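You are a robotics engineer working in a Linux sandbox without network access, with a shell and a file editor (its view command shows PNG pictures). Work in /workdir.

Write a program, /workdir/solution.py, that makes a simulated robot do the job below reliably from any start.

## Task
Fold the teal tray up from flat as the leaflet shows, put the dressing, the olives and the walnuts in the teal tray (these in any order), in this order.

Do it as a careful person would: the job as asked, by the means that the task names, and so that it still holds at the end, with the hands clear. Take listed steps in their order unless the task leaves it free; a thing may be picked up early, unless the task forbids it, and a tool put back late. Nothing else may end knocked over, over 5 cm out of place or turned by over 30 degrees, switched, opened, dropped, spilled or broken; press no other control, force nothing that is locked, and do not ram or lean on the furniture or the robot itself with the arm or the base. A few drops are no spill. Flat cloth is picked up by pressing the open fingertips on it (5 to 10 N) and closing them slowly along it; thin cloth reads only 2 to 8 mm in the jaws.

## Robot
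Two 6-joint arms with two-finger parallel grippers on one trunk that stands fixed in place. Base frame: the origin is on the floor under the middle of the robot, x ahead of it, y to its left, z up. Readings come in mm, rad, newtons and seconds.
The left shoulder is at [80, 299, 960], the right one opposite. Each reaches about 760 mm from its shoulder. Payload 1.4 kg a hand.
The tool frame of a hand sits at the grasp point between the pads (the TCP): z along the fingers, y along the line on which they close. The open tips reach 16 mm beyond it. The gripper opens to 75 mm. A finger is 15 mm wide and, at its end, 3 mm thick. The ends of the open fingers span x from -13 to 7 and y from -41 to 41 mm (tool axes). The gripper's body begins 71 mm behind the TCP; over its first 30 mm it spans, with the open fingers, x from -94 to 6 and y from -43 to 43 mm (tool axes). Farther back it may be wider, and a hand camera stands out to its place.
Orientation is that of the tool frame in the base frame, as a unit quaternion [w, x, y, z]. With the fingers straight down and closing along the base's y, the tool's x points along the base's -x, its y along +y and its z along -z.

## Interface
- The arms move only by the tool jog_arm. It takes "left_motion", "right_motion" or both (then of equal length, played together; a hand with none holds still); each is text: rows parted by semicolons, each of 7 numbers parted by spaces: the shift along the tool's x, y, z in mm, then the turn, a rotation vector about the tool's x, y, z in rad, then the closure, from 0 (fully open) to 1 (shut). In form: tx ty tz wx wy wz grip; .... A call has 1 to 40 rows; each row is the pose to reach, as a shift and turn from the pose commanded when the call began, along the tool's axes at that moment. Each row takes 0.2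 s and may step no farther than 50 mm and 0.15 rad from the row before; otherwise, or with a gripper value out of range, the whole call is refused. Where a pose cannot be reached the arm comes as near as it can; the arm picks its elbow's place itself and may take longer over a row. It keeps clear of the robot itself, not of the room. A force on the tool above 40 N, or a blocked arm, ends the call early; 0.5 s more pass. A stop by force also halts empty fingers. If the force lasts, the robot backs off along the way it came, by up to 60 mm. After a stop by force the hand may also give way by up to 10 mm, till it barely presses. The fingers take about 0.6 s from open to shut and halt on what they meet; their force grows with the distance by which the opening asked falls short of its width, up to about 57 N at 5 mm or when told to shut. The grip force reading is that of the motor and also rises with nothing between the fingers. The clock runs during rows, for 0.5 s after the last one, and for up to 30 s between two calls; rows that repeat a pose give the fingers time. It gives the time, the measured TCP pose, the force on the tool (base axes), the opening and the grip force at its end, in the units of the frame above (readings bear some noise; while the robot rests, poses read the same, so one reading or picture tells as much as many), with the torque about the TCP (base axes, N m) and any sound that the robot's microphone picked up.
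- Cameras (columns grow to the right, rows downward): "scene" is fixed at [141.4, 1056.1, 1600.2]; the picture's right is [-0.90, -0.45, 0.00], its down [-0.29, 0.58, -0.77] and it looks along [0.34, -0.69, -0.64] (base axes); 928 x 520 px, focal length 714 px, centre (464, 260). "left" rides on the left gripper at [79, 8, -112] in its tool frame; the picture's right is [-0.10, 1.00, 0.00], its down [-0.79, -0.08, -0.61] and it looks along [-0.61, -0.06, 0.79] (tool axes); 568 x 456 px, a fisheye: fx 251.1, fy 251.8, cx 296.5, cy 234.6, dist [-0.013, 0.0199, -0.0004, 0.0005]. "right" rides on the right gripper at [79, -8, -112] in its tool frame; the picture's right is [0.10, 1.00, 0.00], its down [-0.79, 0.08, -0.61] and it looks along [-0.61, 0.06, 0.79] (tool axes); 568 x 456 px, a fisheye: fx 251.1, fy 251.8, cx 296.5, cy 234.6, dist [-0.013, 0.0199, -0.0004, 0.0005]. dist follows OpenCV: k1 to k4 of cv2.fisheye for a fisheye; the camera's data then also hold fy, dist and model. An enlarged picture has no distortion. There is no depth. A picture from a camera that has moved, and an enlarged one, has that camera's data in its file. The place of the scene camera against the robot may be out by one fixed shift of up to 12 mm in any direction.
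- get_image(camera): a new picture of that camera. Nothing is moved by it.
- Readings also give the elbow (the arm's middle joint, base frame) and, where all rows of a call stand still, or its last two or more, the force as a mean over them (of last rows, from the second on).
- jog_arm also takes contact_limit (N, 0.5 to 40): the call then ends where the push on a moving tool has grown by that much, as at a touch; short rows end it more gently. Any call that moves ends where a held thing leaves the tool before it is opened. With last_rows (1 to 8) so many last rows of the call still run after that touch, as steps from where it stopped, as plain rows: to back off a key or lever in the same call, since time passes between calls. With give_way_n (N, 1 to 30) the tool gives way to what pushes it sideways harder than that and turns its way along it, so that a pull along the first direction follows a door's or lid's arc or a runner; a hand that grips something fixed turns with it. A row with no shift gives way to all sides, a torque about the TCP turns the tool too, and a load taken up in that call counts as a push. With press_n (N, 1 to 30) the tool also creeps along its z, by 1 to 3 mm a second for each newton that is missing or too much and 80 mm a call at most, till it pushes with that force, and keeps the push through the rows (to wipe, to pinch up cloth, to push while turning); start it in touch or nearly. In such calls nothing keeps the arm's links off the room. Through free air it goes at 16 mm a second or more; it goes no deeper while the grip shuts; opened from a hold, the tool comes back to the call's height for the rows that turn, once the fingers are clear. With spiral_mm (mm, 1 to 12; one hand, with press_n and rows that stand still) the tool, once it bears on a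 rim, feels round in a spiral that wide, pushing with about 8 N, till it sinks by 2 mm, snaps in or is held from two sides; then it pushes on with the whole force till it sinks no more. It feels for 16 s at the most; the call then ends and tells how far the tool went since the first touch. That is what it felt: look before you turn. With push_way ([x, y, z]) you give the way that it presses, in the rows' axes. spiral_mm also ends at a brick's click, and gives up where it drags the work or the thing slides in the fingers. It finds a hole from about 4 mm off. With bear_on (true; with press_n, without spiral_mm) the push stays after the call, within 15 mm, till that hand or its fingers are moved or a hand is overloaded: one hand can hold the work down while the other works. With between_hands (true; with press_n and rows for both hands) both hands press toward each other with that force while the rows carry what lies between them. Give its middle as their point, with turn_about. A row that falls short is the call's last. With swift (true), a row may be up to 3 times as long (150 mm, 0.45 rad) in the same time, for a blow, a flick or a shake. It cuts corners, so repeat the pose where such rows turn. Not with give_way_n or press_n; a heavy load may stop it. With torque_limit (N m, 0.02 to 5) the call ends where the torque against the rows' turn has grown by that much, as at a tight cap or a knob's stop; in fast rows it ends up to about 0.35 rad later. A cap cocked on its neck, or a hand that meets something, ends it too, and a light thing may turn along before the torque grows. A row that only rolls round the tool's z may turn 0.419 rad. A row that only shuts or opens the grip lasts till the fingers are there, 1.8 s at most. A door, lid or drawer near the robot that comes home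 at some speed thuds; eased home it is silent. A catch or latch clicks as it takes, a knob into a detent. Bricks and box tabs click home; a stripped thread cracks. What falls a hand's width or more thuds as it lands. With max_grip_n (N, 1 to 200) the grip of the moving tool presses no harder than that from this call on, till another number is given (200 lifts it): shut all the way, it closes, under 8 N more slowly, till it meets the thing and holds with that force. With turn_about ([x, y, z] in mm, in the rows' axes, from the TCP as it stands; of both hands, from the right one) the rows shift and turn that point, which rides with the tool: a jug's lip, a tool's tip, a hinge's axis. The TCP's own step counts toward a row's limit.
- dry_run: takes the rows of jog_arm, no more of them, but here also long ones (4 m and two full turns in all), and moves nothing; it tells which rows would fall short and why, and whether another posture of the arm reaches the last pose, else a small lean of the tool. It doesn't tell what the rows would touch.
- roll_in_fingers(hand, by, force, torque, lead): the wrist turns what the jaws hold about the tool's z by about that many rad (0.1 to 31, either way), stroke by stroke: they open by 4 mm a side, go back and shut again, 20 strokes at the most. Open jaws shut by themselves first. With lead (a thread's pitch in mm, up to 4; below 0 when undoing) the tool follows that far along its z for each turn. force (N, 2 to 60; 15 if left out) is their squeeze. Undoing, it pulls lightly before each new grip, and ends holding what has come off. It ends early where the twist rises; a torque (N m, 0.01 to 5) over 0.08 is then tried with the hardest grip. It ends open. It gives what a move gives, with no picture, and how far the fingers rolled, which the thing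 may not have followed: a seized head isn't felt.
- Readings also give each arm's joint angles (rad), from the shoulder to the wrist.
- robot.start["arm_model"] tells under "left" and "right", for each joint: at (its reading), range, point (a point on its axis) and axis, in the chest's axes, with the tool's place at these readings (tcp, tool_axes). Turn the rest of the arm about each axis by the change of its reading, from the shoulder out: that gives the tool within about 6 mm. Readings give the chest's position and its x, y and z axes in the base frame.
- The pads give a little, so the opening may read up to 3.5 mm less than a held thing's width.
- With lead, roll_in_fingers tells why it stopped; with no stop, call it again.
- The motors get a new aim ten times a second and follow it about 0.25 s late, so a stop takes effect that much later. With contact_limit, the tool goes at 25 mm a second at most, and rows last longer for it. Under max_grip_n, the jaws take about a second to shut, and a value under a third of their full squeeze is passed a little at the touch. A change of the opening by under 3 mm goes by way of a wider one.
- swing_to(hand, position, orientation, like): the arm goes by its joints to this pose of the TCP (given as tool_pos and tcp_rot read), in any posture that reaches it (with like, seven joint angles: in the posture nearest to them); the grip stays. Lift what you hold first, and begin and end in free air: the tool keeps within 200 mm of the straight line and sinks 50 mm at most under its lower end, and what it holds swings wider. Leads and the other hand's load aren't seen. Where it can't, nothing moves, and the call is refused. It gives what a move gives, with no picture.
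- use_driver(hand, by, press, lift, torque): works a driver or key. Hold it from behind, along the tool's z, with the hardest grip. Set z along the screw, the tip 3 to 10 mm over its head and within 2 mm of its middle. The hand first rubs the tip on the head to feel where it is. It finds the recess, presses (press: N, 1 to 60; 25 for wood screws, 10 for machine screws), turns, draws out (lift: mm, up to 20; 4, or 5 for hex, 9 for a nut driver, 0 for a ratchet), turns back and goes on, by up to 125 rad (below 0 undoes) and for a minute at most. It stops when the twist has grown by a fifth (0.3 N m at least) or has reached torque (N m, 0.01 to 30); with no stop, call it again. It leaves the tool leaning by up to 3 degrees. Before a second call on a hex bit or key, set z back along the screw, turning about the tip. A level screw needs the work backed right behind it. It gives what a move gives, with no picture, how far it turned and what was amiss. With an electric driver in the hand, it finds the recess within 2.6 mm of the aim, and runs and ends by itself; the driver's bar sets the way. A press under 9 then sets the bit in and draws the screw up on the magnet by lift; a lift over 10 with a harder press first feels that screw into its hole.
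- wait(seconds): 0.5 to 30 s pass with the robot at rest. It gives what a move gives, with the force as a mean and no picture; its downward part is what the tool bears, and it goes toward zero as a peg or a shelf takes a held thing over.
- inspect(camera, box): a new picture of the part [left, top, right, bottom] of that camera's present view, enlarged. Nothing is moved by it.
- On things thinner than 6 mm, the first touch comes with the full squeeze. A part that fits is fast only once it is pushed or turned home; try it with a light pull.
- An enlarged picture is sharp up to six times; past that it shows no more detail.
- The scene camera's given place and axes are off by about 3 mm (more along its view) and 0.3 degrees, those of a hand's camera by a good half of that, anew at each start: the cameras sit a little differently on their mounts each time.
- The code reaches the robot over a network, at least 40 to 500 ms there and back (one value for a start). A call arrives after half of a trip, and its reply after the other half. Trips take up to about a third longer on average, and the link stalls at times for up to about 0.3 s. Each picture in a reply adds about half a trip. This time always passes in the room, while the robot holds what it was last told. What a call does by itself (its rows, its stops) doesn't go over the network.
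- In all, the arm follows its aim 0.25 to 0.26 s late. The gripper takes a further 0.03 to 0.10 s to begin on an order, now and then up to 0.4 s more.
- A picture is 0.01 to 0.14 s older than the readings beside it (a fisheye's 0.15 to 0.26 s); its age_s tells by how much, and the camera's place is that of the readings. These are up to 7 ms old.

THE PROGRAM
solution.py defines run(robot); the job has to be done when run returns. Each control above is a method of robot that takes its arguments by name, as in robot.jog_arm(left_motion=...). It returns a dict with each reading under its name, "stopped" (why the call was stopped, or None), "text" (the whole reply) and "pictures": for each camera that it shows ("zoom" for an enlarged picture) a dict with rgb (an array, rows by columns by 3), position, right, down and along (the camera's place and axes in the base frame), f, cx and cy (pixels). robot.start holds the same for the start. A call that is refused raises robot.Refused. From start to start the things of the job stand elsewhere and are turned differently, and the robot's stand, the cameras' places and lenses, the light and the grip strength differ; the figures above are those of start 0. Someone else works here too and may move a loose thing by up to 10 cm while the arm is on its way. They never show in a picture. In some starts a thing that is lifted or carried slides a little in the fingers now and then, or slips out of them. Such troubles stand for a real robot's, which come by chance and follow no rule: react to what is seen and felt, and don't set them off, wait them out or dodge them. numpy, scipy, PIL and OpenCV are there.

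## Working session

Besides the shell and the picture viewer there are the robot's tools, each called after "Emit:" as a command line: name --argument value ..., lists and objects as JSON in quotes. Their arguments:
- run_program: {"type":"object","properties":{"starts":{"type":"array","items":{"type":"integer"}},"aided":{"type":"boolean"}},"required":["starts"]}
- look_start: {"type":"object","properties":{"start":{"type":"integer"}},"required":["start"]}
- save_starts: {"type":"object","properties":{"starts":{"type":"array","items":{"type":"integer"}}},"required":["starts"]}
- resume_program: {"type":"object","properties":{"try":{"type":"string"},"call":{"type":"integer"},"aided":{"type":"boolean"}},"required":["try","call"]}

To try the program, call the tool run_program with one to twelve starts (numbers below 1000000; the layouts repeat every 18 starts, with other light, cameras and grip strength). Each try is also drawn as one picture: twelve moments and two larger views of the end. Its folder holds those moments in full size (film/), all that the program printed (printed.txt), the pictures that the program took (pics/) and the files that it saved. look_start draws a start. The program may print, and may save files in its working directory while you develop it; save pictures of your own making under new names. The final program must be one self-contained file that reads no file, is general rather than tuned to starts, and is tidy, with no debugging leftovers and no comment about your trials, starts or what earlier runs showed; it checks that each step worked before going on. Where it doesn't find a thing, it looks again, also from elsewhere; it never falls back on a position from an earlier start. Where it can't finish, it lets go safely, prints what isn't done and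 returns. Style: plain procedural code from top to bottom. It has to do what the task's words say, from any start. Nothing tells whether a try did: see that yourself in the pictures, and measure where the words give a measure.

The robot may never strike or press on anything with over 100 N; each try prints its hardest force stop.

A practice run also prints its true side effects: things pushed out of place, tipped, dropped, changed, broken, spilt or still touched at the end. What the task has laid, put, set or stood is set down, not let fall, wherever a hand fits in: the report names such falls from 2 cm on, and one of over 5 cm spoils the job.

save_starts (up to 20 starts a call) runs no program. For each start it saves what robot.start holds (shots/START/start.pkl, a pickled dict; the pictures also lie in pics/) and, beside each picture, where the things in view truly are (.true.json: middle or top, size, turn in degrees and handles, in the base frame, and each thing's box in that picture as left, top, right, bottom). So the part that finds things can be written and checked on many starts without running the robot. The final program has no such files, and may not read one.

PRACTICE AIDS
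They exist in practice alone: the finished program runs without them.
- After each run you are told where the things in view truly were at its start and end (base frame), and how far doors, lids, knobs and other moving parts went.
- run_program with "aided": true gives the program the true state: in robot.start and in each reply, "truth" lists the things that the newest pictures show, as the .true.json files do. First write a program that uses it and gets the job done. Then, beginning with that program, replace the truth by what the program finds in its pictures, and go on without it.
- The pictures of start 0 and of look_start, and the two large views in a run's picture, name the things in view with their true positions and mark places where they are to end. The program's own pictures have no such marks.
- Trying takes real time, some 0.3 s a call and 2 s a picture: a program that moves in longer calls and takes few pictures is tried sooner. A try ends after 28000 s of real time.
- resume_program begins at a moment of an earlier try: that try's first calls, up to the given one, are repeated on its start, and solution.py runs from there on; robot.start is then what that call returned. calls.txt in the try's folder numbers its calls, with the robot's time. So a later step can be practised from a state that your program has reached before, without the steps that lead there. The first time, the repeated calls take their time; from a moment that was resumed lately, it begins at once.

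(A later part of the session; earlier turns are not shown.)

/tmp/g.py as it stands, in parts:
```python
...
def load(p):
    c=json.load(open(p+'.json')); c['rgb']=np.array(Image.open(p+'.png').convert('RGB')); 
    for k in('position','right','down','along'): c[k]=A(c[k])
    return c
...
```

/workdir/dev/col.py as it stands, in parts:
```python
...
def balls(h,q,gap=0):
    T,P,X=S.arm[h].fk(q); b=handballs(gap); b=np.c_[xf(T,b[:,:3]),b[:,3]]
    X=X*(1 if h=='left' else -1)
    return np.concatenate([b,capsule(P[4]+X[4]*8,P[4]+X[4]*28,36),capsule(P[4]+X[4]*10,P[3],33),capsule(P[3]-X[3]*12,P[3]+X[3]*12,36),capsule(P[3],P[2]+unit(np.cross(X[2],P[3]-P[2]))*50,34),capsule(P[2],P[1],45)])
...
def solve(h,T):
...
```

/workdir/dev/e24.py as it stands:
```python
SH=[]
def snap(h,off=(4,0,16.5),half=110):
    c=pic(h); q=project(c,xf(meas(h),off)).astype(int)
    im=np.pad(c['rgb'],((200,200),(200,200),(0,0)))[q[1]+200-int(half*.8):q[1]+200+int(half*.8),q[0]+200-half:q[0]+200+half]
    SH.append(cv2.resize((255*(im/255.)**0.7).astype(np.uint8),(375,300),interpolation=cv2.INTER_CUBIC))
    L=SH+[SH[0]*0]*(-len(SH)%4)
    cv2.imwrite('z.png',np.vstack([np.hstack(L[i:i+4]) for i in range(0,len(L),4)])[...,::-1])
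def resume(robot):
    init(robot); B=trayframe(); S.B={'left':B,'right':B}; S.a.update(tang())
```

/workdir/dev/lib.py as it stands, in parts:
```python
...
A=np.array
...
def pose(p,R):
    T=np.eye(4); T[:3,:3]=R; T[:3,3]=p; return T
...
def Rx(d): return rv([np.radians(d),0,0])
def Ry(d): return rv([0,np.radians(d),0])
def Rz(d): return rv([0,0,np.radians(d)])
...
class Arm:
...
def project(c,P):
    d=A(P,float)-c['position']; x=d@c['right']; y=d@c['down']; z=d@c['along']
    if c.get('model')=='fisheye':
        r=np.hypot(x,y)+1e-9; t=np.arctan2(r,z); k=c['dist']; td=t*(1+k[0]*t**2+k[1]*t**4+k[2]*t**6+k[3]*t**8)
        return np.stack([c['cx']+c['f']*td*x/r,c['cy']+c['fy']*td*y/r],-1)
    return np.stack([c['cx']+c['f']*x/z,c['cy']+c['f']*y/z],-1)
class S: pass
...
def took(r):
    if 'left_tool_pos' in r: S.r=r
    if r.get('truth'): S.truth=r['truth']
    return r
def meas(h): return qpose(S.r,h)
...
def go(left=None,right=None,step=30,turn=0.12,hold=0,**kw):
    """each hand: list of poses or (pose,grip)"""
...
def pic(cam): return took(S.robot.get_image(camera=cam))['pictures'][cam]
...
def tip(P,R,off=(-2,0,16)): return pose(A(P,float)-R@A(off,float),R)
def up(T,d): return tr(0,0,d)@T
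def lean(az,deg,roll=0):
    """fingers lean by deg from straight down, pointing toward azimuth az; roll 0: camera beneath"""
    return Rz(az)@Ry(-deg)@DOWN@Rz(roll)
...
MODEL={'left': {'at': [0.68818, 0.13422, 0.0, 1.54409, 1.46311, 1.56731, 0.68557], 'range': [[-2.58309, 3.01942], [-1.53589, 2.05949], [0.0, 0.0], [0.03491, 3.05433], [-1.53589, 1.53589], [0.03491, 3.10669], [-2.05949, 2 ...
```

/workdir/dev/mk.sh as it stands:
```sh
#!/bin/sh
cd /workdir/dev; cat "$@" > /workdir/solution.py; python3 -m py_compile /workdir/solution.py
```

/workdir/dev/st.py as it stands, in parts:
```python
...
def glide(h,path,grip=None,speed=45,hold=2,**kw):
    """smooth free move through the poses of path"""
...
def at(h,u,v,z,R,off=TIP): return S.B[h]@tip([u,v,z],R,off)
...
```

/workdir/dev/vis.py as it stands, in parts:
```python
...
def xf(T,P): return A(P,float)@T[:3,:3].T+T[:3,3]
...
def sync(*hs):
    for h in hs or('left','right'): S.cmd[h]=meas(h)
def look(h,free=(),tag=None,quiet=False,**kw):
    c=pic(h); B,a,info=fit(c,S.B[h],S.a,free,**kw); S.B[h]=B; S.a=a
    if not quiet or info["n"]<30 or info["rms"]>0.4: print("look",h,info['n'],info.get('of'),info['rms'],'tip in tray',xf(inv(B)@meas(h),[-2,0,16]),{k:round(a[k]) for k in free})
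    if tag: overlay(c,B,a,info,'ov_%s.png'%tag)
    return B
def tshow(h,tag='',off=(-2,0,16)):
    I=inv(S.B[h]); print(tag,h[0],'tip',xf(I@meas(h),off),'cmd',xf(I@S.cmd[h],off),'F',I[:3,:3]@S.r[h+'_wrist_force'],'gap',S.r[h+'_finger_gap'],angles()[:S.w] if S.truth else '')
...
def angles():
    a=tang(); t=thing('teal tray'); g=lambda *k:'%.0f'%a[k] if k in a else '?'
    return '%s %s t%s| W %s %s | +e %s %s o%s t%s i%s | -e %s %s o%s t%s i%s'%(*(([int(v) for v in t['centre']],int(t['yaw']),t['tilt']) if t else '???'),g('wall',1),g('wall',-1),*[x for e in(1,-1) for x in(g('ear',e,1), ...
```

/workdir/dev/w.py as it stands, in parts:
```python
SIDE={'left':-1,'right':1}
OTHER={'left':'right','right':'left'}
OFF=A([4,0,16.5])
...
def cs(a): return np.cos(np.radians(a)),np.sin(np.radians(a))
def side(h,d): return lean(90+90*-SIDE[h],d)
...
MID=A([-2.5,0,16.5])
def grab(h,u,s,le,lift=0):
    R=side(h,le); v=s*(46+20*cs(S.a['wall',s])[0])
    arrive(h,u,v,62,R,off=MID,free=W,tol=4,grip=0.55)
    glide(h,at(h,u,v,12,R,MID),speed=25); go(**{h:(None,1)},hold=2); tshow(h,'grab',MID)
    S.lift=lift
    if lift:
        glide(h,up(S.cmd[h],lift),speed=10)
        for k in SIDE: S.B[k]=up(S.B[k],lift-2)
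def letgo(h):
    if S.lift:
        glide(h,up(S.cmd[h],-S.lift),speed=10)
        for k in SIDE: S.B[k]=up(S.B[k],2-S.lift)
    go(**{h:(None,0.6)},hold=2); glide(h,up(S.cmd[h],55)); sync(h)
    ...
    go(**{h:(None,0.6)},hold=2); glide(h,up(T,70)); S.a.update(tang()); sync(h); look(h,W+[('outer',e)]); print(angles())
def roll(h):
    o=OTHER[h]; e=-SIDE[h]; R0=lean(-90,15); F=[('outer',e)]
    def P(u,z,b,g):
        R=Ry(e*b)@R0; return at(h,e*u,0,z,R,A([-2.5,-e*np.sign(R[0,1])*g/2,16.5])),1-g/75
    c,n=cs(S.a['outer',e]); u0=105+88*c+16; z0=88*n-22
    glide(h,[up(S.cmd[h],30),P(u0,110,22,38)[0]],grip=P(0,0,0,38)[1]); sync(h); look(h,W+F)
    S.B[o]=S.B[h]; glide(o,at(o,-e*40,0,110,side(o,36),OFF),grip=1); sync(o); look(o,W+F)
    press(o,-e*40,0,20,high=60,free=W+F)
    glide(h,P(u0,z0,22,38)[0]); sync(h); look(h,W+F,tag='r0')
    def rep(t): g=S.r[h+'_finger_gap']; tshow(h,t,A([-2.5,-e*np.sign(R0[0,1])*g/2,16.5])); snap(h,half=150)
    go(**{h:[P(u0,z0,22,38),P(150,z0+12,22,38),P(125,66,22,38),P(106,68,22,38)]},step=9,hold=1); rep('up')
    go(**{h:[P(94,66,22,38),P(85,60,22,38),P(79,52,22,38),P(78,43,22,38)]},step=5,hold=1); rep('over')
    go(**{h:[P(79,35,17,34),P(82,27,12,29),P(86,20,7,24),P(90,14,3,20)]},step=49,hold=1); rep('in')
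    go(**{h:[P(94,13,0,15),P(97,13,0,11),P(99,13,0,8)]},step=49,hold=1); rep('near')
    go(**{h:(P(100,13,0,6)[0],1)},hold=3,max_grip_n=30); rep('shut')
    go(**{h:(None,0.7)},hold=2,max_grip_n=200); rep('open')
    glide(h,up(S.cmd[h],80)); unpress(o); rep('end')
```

View /workdir/runs/053_start2/z.png

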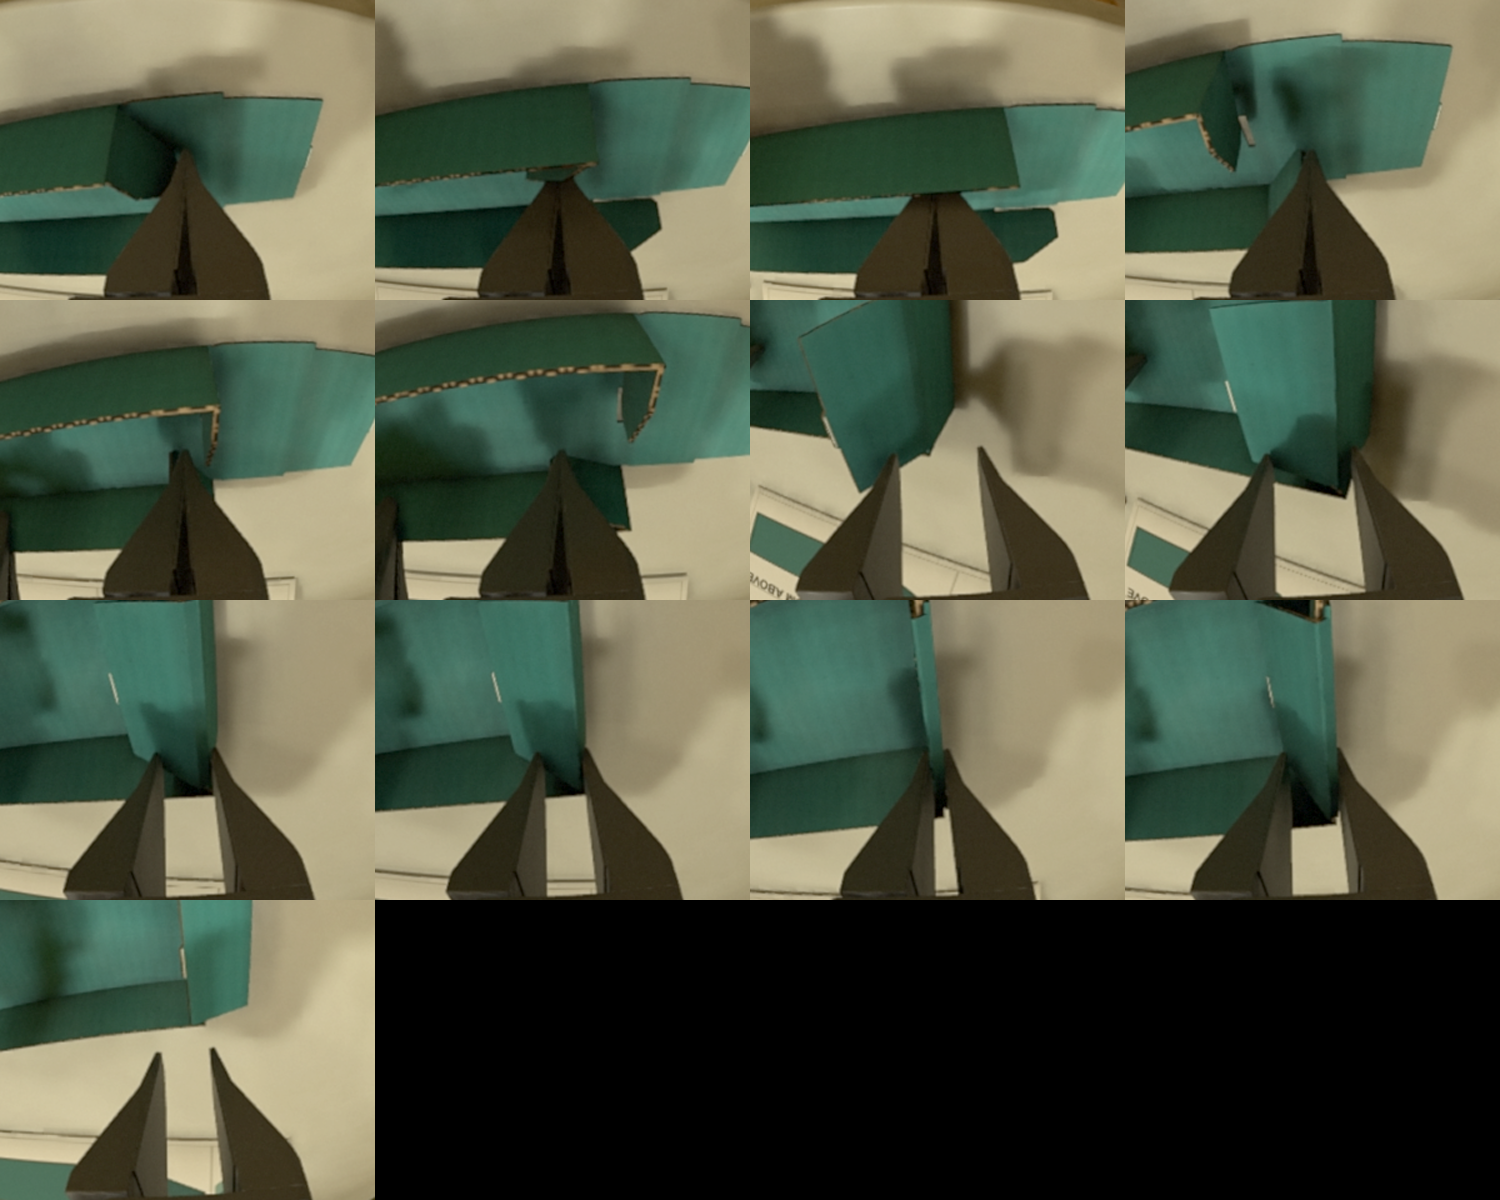

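```bash
cd /workdir/dev; python3 - <<'E'
s=open('w.py').read()
i=s.index('def roll')
s=s[:i]+'''def roll(h):
    o=OTHER[h]; e=-SIDE[h]; R0=lean(-90,15); F=[('outer',e)]
    def P(u,z,b,g):
        R=Ry(e*b)@R0; return at(h,e*u,0,z,R,A([-2.5,-e*np.sign(R[0,1])*g/2,16.5])),1-g/75
    c,n=cs(S.a['outer',e]); u0=105+88*c+16; z0=88*n-22
    glide(h,[up(S.cmd[h],30),P(130,100,0,42)[0]],grip=P(0,0,0,42)[1])
    glide(o,at(o,-e*30,48,110,side(o,32),OFF),grip=0.55); sync(o); look(o,F)
    grab(o,-e*30,1,32); S.a['wall',1]=90
    sync(h); look(h,F)
    glide(h,P(u0,90,22,42)[0]); sync(h); look(h,F,tag='r0')
    glide(h,P(u0,z0,22,42)[0])
    def rep(t,p=1):
        g=S.r[h+'_finger_gap']; snap(h,half=150) if p else 0; tshow(h,t,A([-2.5,-e*np.sign(R0[0,1])*g/2,16.5]))
    go(**{h:[P(u0,z0,22,42),P(150,z0+14,22,42),P(125,70,22,42),P(104,75,22,42)]},step=8,hold=1); rep('up')
    go(**{h:[P(90,73,22,42),P(78,65,22,42)]},step=3,hold=1); rep('45')
    go(**{h:[P(71,54,22,42),P(69,43,22,42)]},step=3,hold=1); rep('90')
    go(**{h:[P(71,39,19,42),P(72,35,17,38.5)]},step=49,hold=2); rep('105')
    go(**{h:[P(74,30,14,35),P(77,26,12,31.5)]},step=49,hold=2); rep('125')
    go(**{h:[P(80,22,9,28),P(83,19,7,24.5)]},step=49,hold=2); rep('145')
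    go(**{h:[P(87,17,5,21),P(90,16,3,17),P(94,16,0,13),P(97,16,0,9.5)]},step=49,hold=1); rep('near')
    go(**{h:(P(100,16,0,6)[0],1)},hold=3,max_grip_n=10); rep('shut')
    go(**{h:(P(100,6,0,6)[0],1)},step=2,hold=1); rep('seat')
    go(**{h:(P(100,14,0,6)[0],0.7)},hold=2,max_grip_n=200); rep('open')
    glide(h,up(S.cmd[h],80)); letgo(o); rep('end')
'''
open('w.py','w').write(s)
E
cat > e26.py <<'E'
def run(robot):
    resume(robot); S.w=56; sync(); S.grip['left']=0.6
    look('left',W,quiet=True)
    roll('left')
E
./mk.sh lib.py vis.py st.py w.py e24.py e26.py
```

```text
(no output)
```

Emit:
resume_program --try "053_start2" --call 188 --aided true

```text
start 2: the program ran to its end; ended at 317 s after 37 calls; force stops 0; side effects: none; picture: runs/054_start2/film.png
truly, at the start (base frame, mm): teal tray middle [413.0, 118.0, 741.0], turned -82.0 degrees; dressing middle [659.0, -130.0, 796.0], turned -46.0 degrees; teal tray inside top [417.0, 118.0, 742.0], turned -82.0 degrees; olives middle [667.0, -209.0, 790.0], turned -38.0 degrees; walnuts middle [675.0, -289.0, 783.0], turned -30.0 degrees; teal tray front wall middle [347.0, 109.0, 741.0], turned to -0.0 degrees (shut 90.0, open 0.0); teal tray left front ear middle [332.0, 230.0, 741.0], turned to 0.0 degrees (shut 90.0, open 0.0); teal tray right front ear middle [365.0, -12.0, 741.0], turned to 0.0 degrees (shut 90.0, open 0.0); teal tray left outer wall middle [396.0, 244.0, 741.0], turned to 0.0 degrees (shut 90.0, open 0.0); teal tray right outer wall middle [431.0, -8.0, 741.0], turned to 0.0 degrees (shut 90.0, open 0.0); teal tray left wall top middle [393.0, 267.0, 741.0], turned to -0.0 degrees (shut 90.0, open 0.0); teal tray right wall top middle [434.0, -31.0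, 741.0], turned to -0.0 degrees (shut 90.0, open 0.0); teal tray back wall middle [480.0, 127.0, 741.0], turned to -0.0 degrees (shut 90.0, open 0.0); teal tray left inner wall middle [390.0, 289.0, 741.0], turned to -0.0 degrees (shut 90.0, open 0.0); teal tray right inner wall middle [437.0, -53.0, 741.0], turned to -0.0 degrees (shut 90.0, open 0.0); teal tray left back ear middle [461.0, 248.0, 741.0], turned to 0.0 degrees (shut 90.0, open 0.0)
truly, at the end (base frame, mm): teal tray middle [426.0, 121.0, 741.0], turned -82.0 degrees; dressing middle [659.0, -130.0, 796.0], turned -46.0 degrees; teal tray inside top [430.0, 121.0, 742.0], turned -82.0 degrees; olives middle [667.0, -209.0, 790.0], turned -38.0 degrees; walnuts middle [675.0, -289.0, 783.0], turned -30.0 degrees; teal tray left inner wall middle [410.0, 233.0, 791.0], turned to 35.9 degrees (shut 90.0, open 0.0); teal tray front wall middle [378.0, 114.0, 762.0], turned to 83.2 degrees (shut 90.0, open 0.0); teal tray left wall top middle [408.0, 250.0, 776.0], turned to 55.0 degrees (shut 90.0, open 0.0); teal tray left front ear middle [383.0, 219.0, 762.0], turned to 89.3 degrees (shut 90.0, open 0.0); teal tray left back ear middle [440.0, 228.0, 762.0], turned to 87.9 degrees (shut 90.0, open 0.0); teal tray left outer wall middle [410.0, 238.0, 758.0], turned to 52.0 degrees (shut 90.0, open 0.0); teal tray right front ear middle [395.0, -8.0, 760.0], turned to -0.5 degrees (shut 90.0, open 0.0); teal tray back wall middle [474.0, 127.0, 762.0], turned to 84.1 degrees (shut 90.0, open 0.0); teal tray right outer wall middle [444.0, -5.0, 741.0], turned to 0.6 degrees (shut 90.0, open 0.0); teal tray right back ear middle [491.0, 6.0, 760.0], turned to -1.1 degrees (shut 90.0, open 0.0);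 teal tray right wall top middle [447.0, -28.0, 742.0], turned to -0.0 degrees (shut 90.0, open 0.0)
truly, parts that move: teal tray front wall turns from 90 (shut) to 0 (open) degrees: -0 at the start, -0 to 90.9 on the way, 83.2 at the end; teal tray left front ear turns from 90 (shut) to 0 (open) degrees: 0 at the start, -0.6 to 167.8 on the way, 89.3 at the end; teal tray right front ear turns from 90 (shut) to 0 (open) degrees: 0 at the start, -0.6 to 0 on the way, -0.5 at the end; teal tray left outer wall turns from 90 (shut) to 0 (open) degrees: 0 at the start, 0 to 90.8 on the way, 52 at the end; teal tray right outer wall turns from 90 (shut) to 0 (open) degrees: 0 at the start, 0 to 1 on the way, 0.6 at the end; teal tray left wall top turns from 90 (shut) to 0 (open) degrees: -0 at the start, -0 to 99.6 on the way, 55 at the end; teal tray right wall top turns from 90 (shut) to 0 (open) degrees: -0 at the start, -0 to -0 on the way, -0 at the end; teal tray back wall turns from 90 (shut) to 0 (open) degrees: -0 at the start, -0 to 91.5 on the way, 84.1 at the end
look left 137 153 0.5 tip in tray [15.5 47.7 82.7] {('wall', 1): 84, ('wall', -1): 84}
look right 131 138 0.53 tip in tray [-32.1  51.  109.8] {('outer', 1): 38}
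look right 118 127 0.58 tip in tray [-30.8  47.5  62.2] {('wall', 1): 82, ('wall', -1): 84}
grab r tip [-29.9  47.3  12.1] cmd [-30.  48.  12.] F [0.  0.1 1.3] gap 1.0 [426, 121, 741] -82 t0| W 90 84 | +e 94 87 o38 t1 i0 | -
look left 144 144 0.31 tip in tray [145.7   4.1  98.4] {('outer', 1): 38}
look left 174 176 0.28 tip in tray [211.2   2.3  78.5] {('outer', 1): 38}
up l tip [105.7  -1.2  75.2] cmd [104.  -0.  75.] F [-0.3 -1.3 -0.8] gap 42.0 [426, 120, 741] -82 t0| W 90 84 | +e 94 90 o90 t4 i3 | -
45 l tip [80.9 -1.3 65.1] cmd [78. -0. 65.] F [ 1.8 -0.2  0.9] gap 42.0 [426, 120, 741] -82 t0| W 90 84 | +e 94 92 o91 t40 i13 |
90 l tip [67.7 -1.5 44.3] cmd [69.  0. 43.] F [-0.1  0.3  1.5] gap 42.0 [426, 120, 741] -82 t0| W 90 84 | +e 94 91 o91 t80 i10 |
105 l tip [70.  -1.8 36.6] cmd [72.1 -0.  35. ] F [1.8 2.  1.7] gap 38.2 [426, 120, 741] -82 t0| W 90 84 | +e 94 91 o91 t92 i11 |
125 l tip [75.2 -2.2 27.9] cmd [76.9 -0.  26. ] F [0.  1.8 1.5] gap 31.7 [426, 120, 741] -82 t0| W 90 84 | +e 94 90 o91 t97 i24 |
145 l tip [82.1 -2.6 20.8] cmd [83.2 -0.  19. ] F [0.3 1.2 2.7] gap 24.0 [426, 120, 741] -82 t0| W 90 85 | +e 94 90 o90 t100 i41 
near l tip [91.9 -2.6 18.2] cmd [95.  0. 16.] F [ 1.1 -1.1  1.5] gap 13.4 [426, 119, 741] -82 t1| W 91 85 | +e 94 90 o91 t95 i66 |
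shut l tip [92.  -2.8 18.3] cmd [96.2 -0.  16. ] F [-0.9 -0.9  0.6] gap 13.7 [426, 119, 741] -82 t0| W 91 85 | +e 94 90 o90 t96 i66 |
seat l tip [91.8 -2.1 14.9] cmd [95.9 -0.   6. ] F [ 1.6  2.5 20. ] gap 14.2 [426, 119, 741] -82 t0| W 90 85 | +e 94 90 o90 t96 i66 |
open l tip [88.4 -0.7 15.8] cmd [91.9 -0.  14. ] F [ 0.2  0.3 -0.4] gap 22.2 [426, 120, 741] -82 t0| W 90 84 | +e 89 89 o89 t94 i61 |
end l tip [89.1 -1.1 93.4] cmd [90.6 -0.3 94. ] F [ 0.8 -0.2 -1.1] gap 22.1 [426, 121, 741] -82 t0| W 83 84 | +e 89 88 o52 t55 i36 |
```

```bash
cd /workdir/dev; tail -24 ../runs/054_start2/calls.txt | awk '{printf "%s:%s:%s ",$1,$2,substr($4,1,3)}'; python3 - <<'E'
s=open('w.py').read()
i=s.index("    go(**{h:[P(87,17,5,21)")
s=s[:i]+'''    go(**{h:[P(87,15,5,21),P(90,12,3,17),P(94,11,0,13)]},step=49,hold=1); rep('near')
    go(**{h:(P(100,11,0,6)[0],1)},hold=3,max_grip_n=35); rep('shut')
    go(**{h:(P(100,3,0,6)[0],1)},step=2,hold=1); rep('seat')
    go(**{h:(P(100,12,0,6)[0],0.8)},hold=2,max_grip_n=200); rep('open')
    go(**{h:(P(100,12,0,6)[0],0.6)},hold=2); rep('open')
    glide(h,up(S.cmd[h],80)); letgo(o); rep('end')
'''
s=s.replace("snap(h,half=150) if p else 0; tshow(h,t,","snap(h,half=150) if p else 0; t in('up','45','90','105','125') or tshow(h,t,")
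open('w.py','w').write(s)
E
sed -i 's/S.w=56/S.w=64/' e26.py; ./mk.sh lib.py vis.py st.py w.py e24.py e26.py
```

```text
202:293.7:jog 203:293.7:get 204:296.6:jog 205:296.6:get 206:299.2:jog 207:299.3:get 208:300.7:jog 209:300.8:get 210:302.2:jog 211:302.3:get 212:303.7:jog 213:303.8:get 214:305.9:jog 215:306.0:get 216:307.4:jog 217:307.5:get 218:309.9:jog 219:309.9:get 220:311.2:jog 221:311.2:get 222:313.1:jog 223:314.9:jog 224:316.5:jog 225:316.5:get 
```

Emit:
resume_program --try "053_start2" --call 188 --aided true

```text
start 2: the program ran to its end; ended at 316 s after 39 calls; force stops 0; side effects: none; picture: runs/055_start2/film.png
truly, at the start (base frame, mm): teal tray middle [413.0, 118.0, 741.0], turned -82.0 degrees; dressing middle [659.0, -130.0, 796.0], turned -46.0 degrees; teal tray inside top [417.0, 118.0, 742.0], turned -82.0 degrees; olives middle [667.0, -209.0, 790.0], turned -38.0 degrees; walnuts middle [675.0, -289.0, 783.0], turned -30.0 degrees; teal tray front wall middle [347.0, 109.0, 741.0], turned to -0.0 degrees (shut 90.0, open 0.0); teal tray left front ear middle [332.0, 230.0, 741.0], turned to 0.0 degrees (shut 90.0, open 0.0); teal tray right front ear middle [365.0, -12.0, 741.0], turned to 0.0 degrees (shut 90.0, open 0.0); teal tray left outer wall middle [396.0, 244.0, 741.0], turned to 0.0 degrees (shut 90.0, open 0.0); teal tray right outer wall middle [431.0, -8.0, 741.0], turned to 0.0 degrees (shut 90.0, open 0.0); teal tray left wall top middle [393.0, 267.0, 741.0], turned to -0.0 degrees (shut 90.0, open 0.0); teal tray right wall top middle [434.0, -31.0, 741.0], turned to -0.0 degrees (shut 90.0, open 0.0); teal tray back wall middle [480.0, 127.0, 741.0], turned to -0.0 degrees (shut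 90.0, open 0.0); teal tray left inner wall middle [390.0, 289.0, 741.0], turned to -0.0 degrees (shut 90.0, open 0.0); teal tray right inner wall middle [437.0, -53.0, 741.0], turned to -0.0 degrees (shut 90.0, open 0.0); teal tray left back ear middle [461.0, 248.0, 741.0], turned to 0.0 degrees (shut 90.0, open 0.0)
truly, at the end (base frame, mm): teal tray middle [425.0, 120.0, 741.0], turned -82.0 degrees; dressing middle [659.0, -130.0, 796.0], turned -46.0 degrees; teal tray inside top [429.0, 121.0, 742.0], turned -82.0 degrees; olives middle [667.0, -209.0, 790.0], turned -38.0 degrees; walnuts middle [675.0, -289.0, 783.0], turned -30.0 degrees; teal tray front wall middle [377.0, 114.0, 762.0], turned to 83.2 degrees (shut 90.0, open 0.0); teal tray left inner wall middle [410.0, 230.0, 784.0], turned to 57.9 degrees (shut 90.0, open 0.0); teal tray left wall top middle [408.0, 250.0, 777.0], turned to 54.9 degrees (shut 90.0, open 0.0); teal tray left front ear middle [382.0, 219.0, 762.0], turned to 89.2 degrees (shut 90.0, open 0.0); teal tray left outer wall middle [409.0, 238.0, 758.0], turned to 52.1 degrees (shut 90.0, open 0.0); teal tray left back ear middle [440.0, 228.0, 762.0], turned to 87.3 degrees (shut 90.0, open 0.0); teal tray right front ear middle [393.0, -8.0, 760.0], turned to -0.5 degrees (shut 90.0, open 0.0); teal tray back wall middle [473.0, 127.0, 762.0], turned to 84.1 degrees (shut 90.0, open 0.0); teal tray right outer wall middle [442.0, -5.0, 741.0], turned to 0.7 degrees (shut 90.0, open 0.0); teal tray right back ear middle [489.0, 5.0, 760.0], turned to -1.1 degrees (shut 90.0, open 0.0); teal tray right wall top middle [445.0, -29.0, 742.0], turned to -0.0 degrees (shut 90.0, open 0.0)
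truly, parts that move: teal tray front wall turns from 90 (shut) to 0 (open) degrees: -0 at the start, -0 to 90.4 on the way, 83.2 at the end; teal tray left front ear turns from 90 (shut) to 0 (open) degrees: 0 at the start, 0 to 94 on the way, 89.2 at the end; teal tray right front ear turns from 90 (shut) to 0 (open) degrees: 0 at the start, -0.5 to 0 on the way, -0.5 at the end; teal tray left outer wall turns from 90 (shut) to 0 (open) degrees: 0 at the start, 0 to 90.8 on the way, 52.1 at the end; teal tray right outer wall turns from 90 (shut) to 0 (open) degrees: 0 at the start, 0 to 1 on the way, 0.7 at the end; teal tray left wall top turns from 90 (shut) to 0 (open) degrees: -0 at the start, -0 to 99.2 on the way, 54.9 at the end; teal tray right wall top turns from 90 (shut) to 0 (open) degrees: -0 at the start, -0 to -0 on the way, -0 at the end; teal tray back wall turns from 90 (shut) to 0 (open) degrees: -0 at the start, -0 to 85.1 on the way, 84.1 at the end
look left 141 155 0.51 tip in tray [15.4 47.6 82.7] {('wall', 1): 84, ('wall', -1): 84}
look right 128 136 0.56 tip in tray [-31.   50.8 109.5] {('outer', 1): 37}
look right 121 134 0.57 tip in tray [-30.1  48.4  61.7] {('wall', 1): 82, ('wall', -1): 85}
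grab r tip [-30.   48.8   9.4] cmd [-30.  48.  12.] F [ 1.1 -2.1 -0. ] gap 1.0 [425, 120, 741] -82 t0| W 90 84 | +e 94 87 o38 t1 i0 | -e -0 -1 
look left 141 143 0.3 tip in tray [146.9   4.5  97.6] {('outer', 1): 38}
look left 176 178 0.26 tip in tray [210.8   1.8  78.6] {('outer', 1): 38}
145 l tip [81.2 -2.3 22.2] cmd [83. -0. 19.] F [0.9 2.  2.1] gap 24.5 [425, 119, 741] -82 t0| W 90 85 | +e 94 90 o90 t99 i37 | -e -0 -
near l tip [90.4 -2.4 14.7] cmd [93.2  0.  11. ] F [2.2 2.4 2. ] gap 14.6 [425, 119, 741] -83 t0| W 90 85 | +e 93 90 o91 t97 i63 | -e -0 -
shut l tip [99.2 -2.3 14.9] cmd [100.  -0.  11.] F [-1.1 -3.4  4.5] gap 6.1 [426, 119, 741] -83 t0| W 90 84 | +e 89 89 o90 t74 i106 | -e -0 
seat l tip [99.5 -1.7 13.1] cmd [100.1  -0.    3. ] F [ 1.7  4.5 22.9] gap 5.8 [426, 118, 741] -83 t0| W 90 84 | +e 90 90 o90 t74 i106 | -e -0 
open l tip [94.4 -0.8 13. ] cmd [95.6  0.  12. ] F [ 0.4 -0.3 -0.5] gap 14.9 [425, 120, 741] -82 t0| W 90 84 | +e 89 89 o89 t76 i92 | -e -0 -
open l tip [86.9 -0.7 13.5] cmd [88.1  0.  12. ] F [-0.3 -1.1  0.1] gap 29.9 [425, 120, 741] -82 t0| W 90 84 | +e 89 89 o88 t73 i81 | -e -0 -
end l tip [86.2 -0.  91.7] cmd [86.8  0.3 92. ] F [ 0.4  0.3 -0.1] gap 29.9 [425, 120, 741] -82 t0| W 83 84 | +e 89 87 o52 t55 i58 | -e -0 -
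```

```bash
cd /workdir/dev; tail -16 ../runs/055_start2/calls.txt | awk '{printf "%s:%s:%s ",$1,$2,substr($4,1,3)}'; cat > e28.py <<'E'
def run(robot):
    resume(robot); S.w=64; sync(); h='left'; S.grip[h]=1
    def rep(t): print(t,meas(h)[:3,3],S.r[h+'_wrist_force'],S.r[h+'_finger_gap'],S.r[h+'_gripper_force'],S.r['text'][-100:] if 'click' in S.r['text'] else '', (pic(h),angles()[:64])[1])
    T=S.cmd[h]
    for n in(12,7,4):
        go(left=T,hold=6,max_grip_n=n); rep(n)
    go(left=up(T,-6),step=1.5,hold=3,max_grip_n=6); rep('down')
    go(left=up(T,0),step=3,hold=1,max_grip_n=3); rep('up')
    go(left=up(T,-6),step=1.5,hold=3,max_grip_n=10); rep('down')
    q=project(pic(h),xf(meas(h),MID)).astype(int); took(S.robot.inspect(camera=h,box=[int(q[0]-70),int(q[1]-130),int(q[0]+70),int(q[1]+30)]))
    go(left=(T,0.7),hold=5,max_grip_n=200); rep('open')
E
./mk.sh lib.py vis.py st.py w.py e24.py e28.py
```

```text
212:303.3:jog 213:303.4:get 214:305.3:jog 215:305.4:get 216:306.8:jog 217:306.9:get 218:308.7:jog 219:308.8:get 220:310.0:jog 221:310.1:get 222:311.5:jog 223:311.6:get 224:313.4:jog 225:314.8:jog 226:316.4:jog 227:316.4:get 
```

Emit:
resume_program --try "055_start2" --call 217 --aided true

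```text
start 2: the program ran to its end; ended at 321 s after 16 calls; force stops 0; side effects: topping tray front is still touched; picture: runs/056_start2/film.png
truly, at the start (base frame, mm): teal tray middle [413.0, 118.0, 741.0], turned -82.0 degrees; dressing middle [659.0, -130.0, 796.0], turned -46.0 degrees; teal tray inside top [417.0, 118.0, 742.0], turned -82.0 degrees; olives middle [667.0, -209.0, 790.0], turned -38.0 degrees; walnuts middle [675.0, -289.0, 783.0], turned -30.0 degrees; teal tray front wall middle [347.0, 109.0, 741.0], turned to -0.0 degrees (shut 90.0, open 0.0); teal tray left front ear middle [332.0, 230.0, 741.0], turned to 0.0 degrees (shut 90.0, open 0.0); teal tray right front ear middle [365.0, -12.0, 741.0], turned to 0.0 degrees (shut 90.0, open 0.0); teal tray left outer wall middle [396.0, 244.0, 741.0], turned to 0.0 degrees (shut 90.0, open 0.0); teal tray right outer wall middle [431.0, -8.0, 741.0], turned to 0.0 degrees (shut 90.0, open 0.0); teal tray left wall top middle [393.0, 267.0, 741.0], turned to -0.0 degrees (shut 90.0, open 0.0); teal tray right wall top middle [434.0, -31.0, 741.0], turned to -0.0 degrees (shut 90.0, open 0.0); teal tray back wall middle [480.0, 127.0, 741.0], turned to -0.0 degrees (shut 90.0, open 0.0); teal tray left inner wall middle [390.0, 289.0, 741.0], turned to -0.0 degrees (shut 90.0, open 0.0); teal tray right inner wall middle [437.0, -53.0, 741.0], turned to -0.0 degrees (shut 90.0, open 0.0); teal tray left back ear middle [461.0, 248.0, 741.0], turned to 0.0 degrees (shut 90.0, open 0.0)
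truly, at the end (base frame, mm): teal tray middle [425.0, 119.0, 741.0], turned -82.0 degrees; dressing middle [659.0, -130.0, 796.0], turned -46.0 degrees; teal tray inside top [429.0, 120.0, 742.0], turned -82.0 degrees; olives middle [667.0, -209.0, 790.0], turned -38.0 degrees; walnuts middle [675.0, -289.0, 783.0], turned -30.0 degrees; teal tray left inner wall middle [412.0, 219.0, 763.0], turned to 90.5 degrees (shut 90.0, open 0.0); teal tray left outer wall middle [411.0, 224.0, 762.0], turned to 89.3 degrees (shut 90.0, open 0.0); teal tray left wall top middle [411.0, 222.0, 783.0], turned to 88.5 degrees (shut 90.0, open 0.0); teal tray left front ear middle [385.0, 218.0, 760.0], turned to 89.4 degrees (shut 90.0, open 0.0); teal tray left back ear middle [440.0, 226.0, 762.0], turned to 89.3 degrees (shut 90.0, open 0.0); teal tray front wall middle [380.0, 113.0, 762.0], turned to 90.3 degrees (shut 90.0, open 0.0); teal tray right front ear middle [396.0, -8.0, 761.0], turned to -0.5 degrees (shut 90.0, open 0.0); teal tray right outer wall middle [442.0, -7.0, 742.0], turned to 0.7 degrees (shut 90.0, open 0.0); teal tray back wall middle [473.0, 126.0, 762.0], turned to 84.4 degrees (shut 90.0, open 0.0); teal tray right wall top middle [445.0, -30.0, 742.0], turned to -0.0 degrees (shut 90.0, open 0.0); teal tray right back ear middle [489.0, 4.0, 760.0], turned to -1.1 degrees (shut 90.0, open 0.0)
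truly, parts that move: teal tray front wall turns from 90 (shut) to 0 (open) degrees: -0 at the start, -0 to 90.4 on the way, 90.3 at the end; teal tray left front ear turns from 90 (shut) to 0 (open) degrees: 0 at the start, 0 to 94 on the way, 89.4 at the end; teal tray right front ear turns from 90 (shut) to 0 (open) degrees: 0 at the start, -0.5 to 0 on the way, -0.5 at the end; teal tray left outer wall turns from 90 (shut) to 0 (open) degrees: 0 at the start, 0 to 90.8 on the way, 89.3 at the end; teal tray right outer wall turns from 90 (shut) to 0 (open) degrees: 0 at the start, 0 to 1 on the way, 0.7 at the end; teal tray left wall top turns from 90 (shut) to 0 (open) degrees: -0 at the start, -0 to 99.2 on the way, 88.5 at the end; teal tray right wall top turns from 90 (shut) to 0 (open) degrees: -0 at the start, -0 to -0 on the way, -0 at the end; teal tray back wall turns from 90 (shut) to 0 (open) degrees: -0 at the start, -0 to 85.1 on the way, 84.4 at the end
12 [407.7 218.9 772.9] [-1.6, 1.9, 4.6] 6.2 13.2  [426, 119, 741] -83 t0| W 90 84 | +e 90 90 o90 t74 i106 | -e -0 
7 [407.8 219.2 772.8] [1.3, 1.1, 4.5] 6.4 6.6  [426, 119, 741] -83 t0| W 90 84 | +e 89 89 o90 t77 i104 | -e -0 
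4 [407.7 219.2 772.8] [0.4, -0.4, 4.6] 6.4 6.8  [426, 119, 741] -83 t0| W 90 84 | +e 89 89 o90 t77 i104 | -e -0 
   ! ['heard: click']
down [407.9 219.6 768.6] [-1.2, 0.6, 9.5] 6.4 7.1 1, 959.8]
chest axes: [[1.0, 0.0, 0.0001], [0.0, 1.0, 0.0001], [-0.0001, -0.0001, 1.0]]
heard: click [426, 119, 741] -83 t0| W 90 84 | +e 90 90 o90 t90 i91 | -e -0 -
up [407.5 219.6 770.4] [1.8, 0.2, 1.1] 6.4 7.1  [425, 119, 741] -82 t0| W 90 84 | +e 89 89 o90 t90 i91 | -e -0 -
down [407.2 220.7 768.5] [-1.0, 0.0, 8.9] 6.4 7.5  [425, 119, 741] -82 t0| W 90 84 | +e 90 90 o90 t90 i91 | -e -0 -
open [405.5 220.  770.1] [1.4, -0.7, -0.9] 22.4 0.0  [425, 119, 741] -82 t0| W 90 84 | +e 89 89 o89 t88 i90 | -e -0 -
```

```bash
cd /workdir/dev; cat > lay.py <<'E'
import json,glob,numpy as np
EDGE=dict(enumerate([355,155,245,300,250,150,300,150,300,300,170,300,255,220,200,305,285,250]))
LAY={}
for k in range(18):
    d={}
    for f in glob.glob('/workdir/shots/%d/pics/*.true.json'%k):
        for t in json.load(open(f))['things']: d[t['name']]=t
    LAY[k]=d
if __name__=='__main__':
  for k,d in LAY.items():
    g=lambda n:'(%d,%d)'%tuple(d[n]['centre'][:2]) if n in d else '-'
    y=lambda n:'%d'%(d[n]['yaw']%180) if n in d else ''
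    print(k,EDGE[k],'tray',g('teal tray'),y('teal tray'),'| D',g('dressing'),'O',g('olives'),'W',g('walnuts'),'| board',g('prep board'),y('prep board'),'| leaf',g('tray leaflet'),y('tray leaflet'))
E
python3 lay.py
```

```text
0 355 tray (541,275) 82 | D (450,-109) O (528,-95) W (607,-81) | board -  | leaf - 
1 155 tray (381,89) 130 | D (462,-272) O (385,-248) W (309,-225) | board (385,-248) 73 | leaf - 
2 245 tray (413,118) 98 | D (659,-130) O (667,-209) W (675,-289) | board -  | leaf - 
3 300 tray (507,178) 58 | D (542,-125) O (464,-145) W (387,-165) | board (464,-145) 105 | leaf - 
4 250 tray (437,168) 117 | D (339,-148) O (419,-155) W (499,-162) | board -  | leaf - 
5 150 tray (330,266) 109 | D (367,-253) O (338,-179) W (309,-104) | board (338,-179) 21 | leaf - 
6 300 tray (499,143) 133 | D (490,-166) O (566,-141) W (642,-115) | board -  | leaf - 
7 150 tray (329,133) 44 | D (361,-265) O (440,-248) W (518,-231) | board -  | leaf - 
8 300 tray (460,258) 71 | D (440,-151) O (512,-186) W (584,-220) | board -  | leaf - 
9 300 tray (440,118) 82 | D (433,-237) O (462,-163) W (491,-88) | board -  | leaf - 
10 170 tray (375,18) 94 | D (318,-372) O (396,-354) W (474,-336) | board -  | leaf - 
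11 300 tray (461,333) 79 | D (530,-128) O (451,-142) W (372,-155) | board (451,-142) 100 | leaf - 
12 255 tray (459,199) 102 | D (464,-181) O (385,-170) W (306,-159) | board -  | leaf - 
13 220 tray (405,236) 59 | D (511,-84) O (499,-163) W (487,-242) | board -  | leaf - 
14 200 tray (371,-4) 104 | D (418,-269) O (389,-344) W (360,-418) | board -  | leaf - 
15 305 tray (482,46) 129 | D (743,-198) O (663,-203) W (584,-208) | board -  | leaf - 
16 285 tray (500,98) 73 | D (398,-209) O (429,-283) W (459,-357) | board (429,-283) 22 | leaf - 
17 250 tray (442,24) 144 | D (527,-262) O (597,-301) W (666,-341) | board -  | leaf - 
```

```bash
cd /workdir/dev; cat > feas.py <<'E'
for f in('lib','vis','st','w','col'): exec(open(f+'.py').read())
from lay import LAY,EDGE
S.arm={h:Arm(MODEL[h]) for h in SIDE}
R0=lean(-90,20)
P1={'right':[([-70,94,0],side('right',14)),([-70,45,85],Rx(-8)@side('right',14)),([-70,0,118],Rx(-15)@side('right',14)),([-18,64,45],side('right',36)),([-18,64,0],side('right',36)),([-20,16,60],side('right',39)),([-20,16,0],side('right',39)),([-55,90,3],Rx(-20)@side('right',40)),([-55,15,15],Rx(-20)@side('right',40))],
'left':[([0,-64,0],side('left',36)),([0,-64,45],side('left',36)),([80,-100,5],side('left',20)),([80,-100,50],side('left',20)),([80,0,100],side('left',20)),([55,-90,5],side('left',40)),([55,-15,15],side('left',40)),([20,-16,0],side('left',39))]}
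P2={'right':[([-30,-47,12],side('right',32)),([-30,-47,62],side('right',32)),([-30,47,12],side('right',32)),([-135,-72,55],R0),([-135,72,10],R0),([-72,-28,10],R0),([-190,0,32],Ry(-22)@R0),([-100,0,11],R0),([-100,0,90],R0)],
'left':[([30,-47,12],side('left',32)),([30,47,12],side('left',32)),([135,-72,55],R0),([135,72,10],R0),([190,0,32],Ry(22)@R0),([100,0,11],R0)]}
def ev(st,PP):
    B=pose([st[0],st[1],740],Rz(st[2])); el=9; m=9; bl=[]; worst=None
    for h,L in PP.items():
        for i,(p,R) in enumerate(L):
            q,e,mm=solve(h,B@tip(p,R,OFF)); v=q[2] if e<0.5 else -e/100
            if v<el: el=v; worst=h[0]+str(i)
            m=min(m,mm); bl.append(balls(h,q))
    b=np.concatenate(bl)
    d=np.maximum(np.abs(b[:,[0,2]]-[0,895])-[130,25],0); plat=(np.linalg.norm(d,axis=1)-b[:,3])[b[:,0]>110].min()
    return el,worst,m,plat,b
def jarclear(b,k):
    o=[]
    for n,top in(('dressing',840),('olives',828),('walnuts',814)):
        c=LAY[k][n]['centre']; d=np.c_[np.maximum(np.hypot(b[:,0]-c[0],b[:,1]-c[1])-24,0),np.maximum(b[:,2]-top,0)]
        o.append((np.linalg.norm(d,axis=1)-b[:,3]).min())
    return min(o)
if __name__=='__main__':
  for nm,PP in(('P1',P1),('P2',P2)):
    for xc in(320,360,410,465):
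        for yc in(100,150,200,250):
            print(nm,xc,yc,' | '.join('%3d: %5.2f %s m%.2f pl%3.0f'%(y,*ev((xc,yc,y),PP)[:4]) for y in(70,85,100)))
E
time python3 feas.py
```

```text
P1 320 100  70:  1.59 l3 m0.34 pl-29 |  85:  1.72 r2 m0.57 pl -2 | 100:  1.73 r2 m0.50 pl 14
P1 320 150  70:  1.39 r2 m0.15 pl-29 |  85:  1.47 r2 m0.45 pl -2 | 100:  1.49 r2 m0.56 pl 15
P1 320 200  70: -0.08 l6 m0.00 pl-29 |  85:  1.14 r2 m0.22 pl -2 | 100:  1.18 r2 m0.52 pl 17
P1 320 250  70: -0.42 l6 m0.00 pl-29 |  85:  0.59 r2 m0.02 pl -2 | 100:  0.70 r2 m0.29 pl 18
P1 360 100  70:  1.33 l3 m0.31 pl  6 |  85:  1.55 l3 m0.61 pl 16 | 100:  1.60 r2 m0.60 pl 34
P1 360 150  70:  1.27 r2 m0.14 pl  7 |  85:  1.34 r2 m0.44 pl 18 | 100:  1.35 r2 m0.72 pl 35
P1 360 200  70: -0.06 l6 m0.00 pl  8 |  85:  0.98 r2 m0.24 pl 19 | 100:  1.01 r2 m0.54 pl 34
P1 360 250  70: -0.37 l6 m0.00 pl  9 |  85: -0.24 r2 m0.06 pl 21 | 100: -0.03 r2 m0.32 pl 26
P1 410 100  70:  0.90 l3 m0.28 pl 10 |  85:  1.21 l3 m0.55 pl 24 | 100:  1.39 r2 m0.75 pl 29
P1 410 150  70:  1.00 l3 m0.13 pl 11 |  85:  1.13 r2 m0.43 pl 17 | 100:  1.11 r2 m0.68 pl 27
P1 410 200  70: -0.04 l6 m0.00 pl 10 |  85:  0.65 r2 m0.26 pl 16 | 100:  0.66 r2 m0.47 pl 23
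P1 410 250  70: -0.34 r2 m0.00 pl  9 |  85: -0.27 r2 m0.00 pl  5 | 100: -0.28 r2 m0.00 pl -3
P1 465 100  70: -0.18 l2 m0.00 pl -7 |  85:  0.55 l3 m0.23 pl  6 | 100:  1.05 l3 m0.55 pl 14
P1 465 150  70: -0.15 l5 m0.00 pl -7 |  85:  0.67 l3 m0.25 pl  8 | 100:  0.69 r2 m0.49 pl 15
P1 465 200  70: -0.29 r2 m0.00 pl -7 |  85: -0.21 r2 m0.00 pl  3 | 100: -0.21 r2 m0.00 pl -8
P1 465 250  70: -0.64 r2 m0.00 pl -8 |  85: -0.50 r2 m0.00 pl-12 | 100: -0.57 r2 m0.00 pl-11
P2 320 100  70:  1.69 r5 m0.37 pl-18 |  85:  1.67 r5 m0.28 pl -3 | 100:  1.48 r1 m0.22 pl -3
P2 320 150  70:  1.42 r5 m0.33 pl-18 |  85:  1.41 r5 m0.24 pl -3 | 100:  1.23 r1 m0.13 pl -3
P2 320 200  70:  1.07 r5 m0.10 pl-18 |  85:  1.06 r5 m0.27 pl -3 | 100:  0.87 r1 m0.12 pl -3
P2 320 250  70: -0.25 l1 m0.00 pl-18 |  85: -0.01 r5 m0.18 pl -3 | 100: -0.14 r1 m0.00 pl-11
P2 360 100  70:  1.55 r5 m0.48 pl -3 |  85:  1.49 r1 m0.43 pl  6 | 100:  1.25 r1 m0.35 pl -0
P2 360 150  70:  1.27 r5 m0.29 pl -3 |  85:  1.24 r5 m0.40 pl  6 | 100:  0.96 r1 m0.28 pl -0
P2 360 200  70:  0.86 r5 m0.10 pl -3 |  85:  0.83 r5 m0.42 pl  6 | 100: -0.01 r1 m0.21 pl -0
P2 360 250  70: -0.20 l1 m0.00 pl -5 |  85: -0.17 r5 m0.00 pl -2 | 100: -0.37 r1 m0.15 pl -0
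P2 410 100  70:  1.33 r5 m0.43 pl 27 |  85:  1.20 r1 m0.63 pl 28 | 100:  0.87 r1 m0.53 pl 20
P2 410 150  70:  1.01 r5 m0.26 pl 27 |  85:  0.91 r1 m0.58 pl 21 | 100: -0.04 r1 m0.36 pl  6
P2 410 200  70: -0.02 r5 m0.09 pl  5 |  85: -0.06 r5 m0.00 pl -7 | 100: -0.32 r1 m0.00 pl -6
P2 410 250  70: -0.40 r5 m0.00 pl -8 |  85: -0.41 r5 m0.00 pl -8 | 100: -0.62 r1 m0.00 pl -5
P2 465 100  70:  0.96 l0 m0.38 pl 11 |  85:  0.70 r1 m0.64 pl 12 | 100: -0.22 r1 m0.05 pl -0
P2 465 150  70:  0.39 r5 m0.24 pl  5 |  85: -0.15 r1 m0.00 pl -8 | 100: -0.46 r1 m0.00 pl -7
P2 465 200  70: -0.33 r5 m0.09 pl  1 |  85: -0.42 r1 m0.00 pl -6 | 100: -0.70 r1 m0.18 pl -2
P2 465 250  70: -0.72 r5 m0.00 pl -6 |  85: -0.74 r1 m0.00 pl -6 | 100: -0.99 r0 m0.00 pl -2
real	0m6.324s
user	0m6.406s
sys	0m0.056s
```

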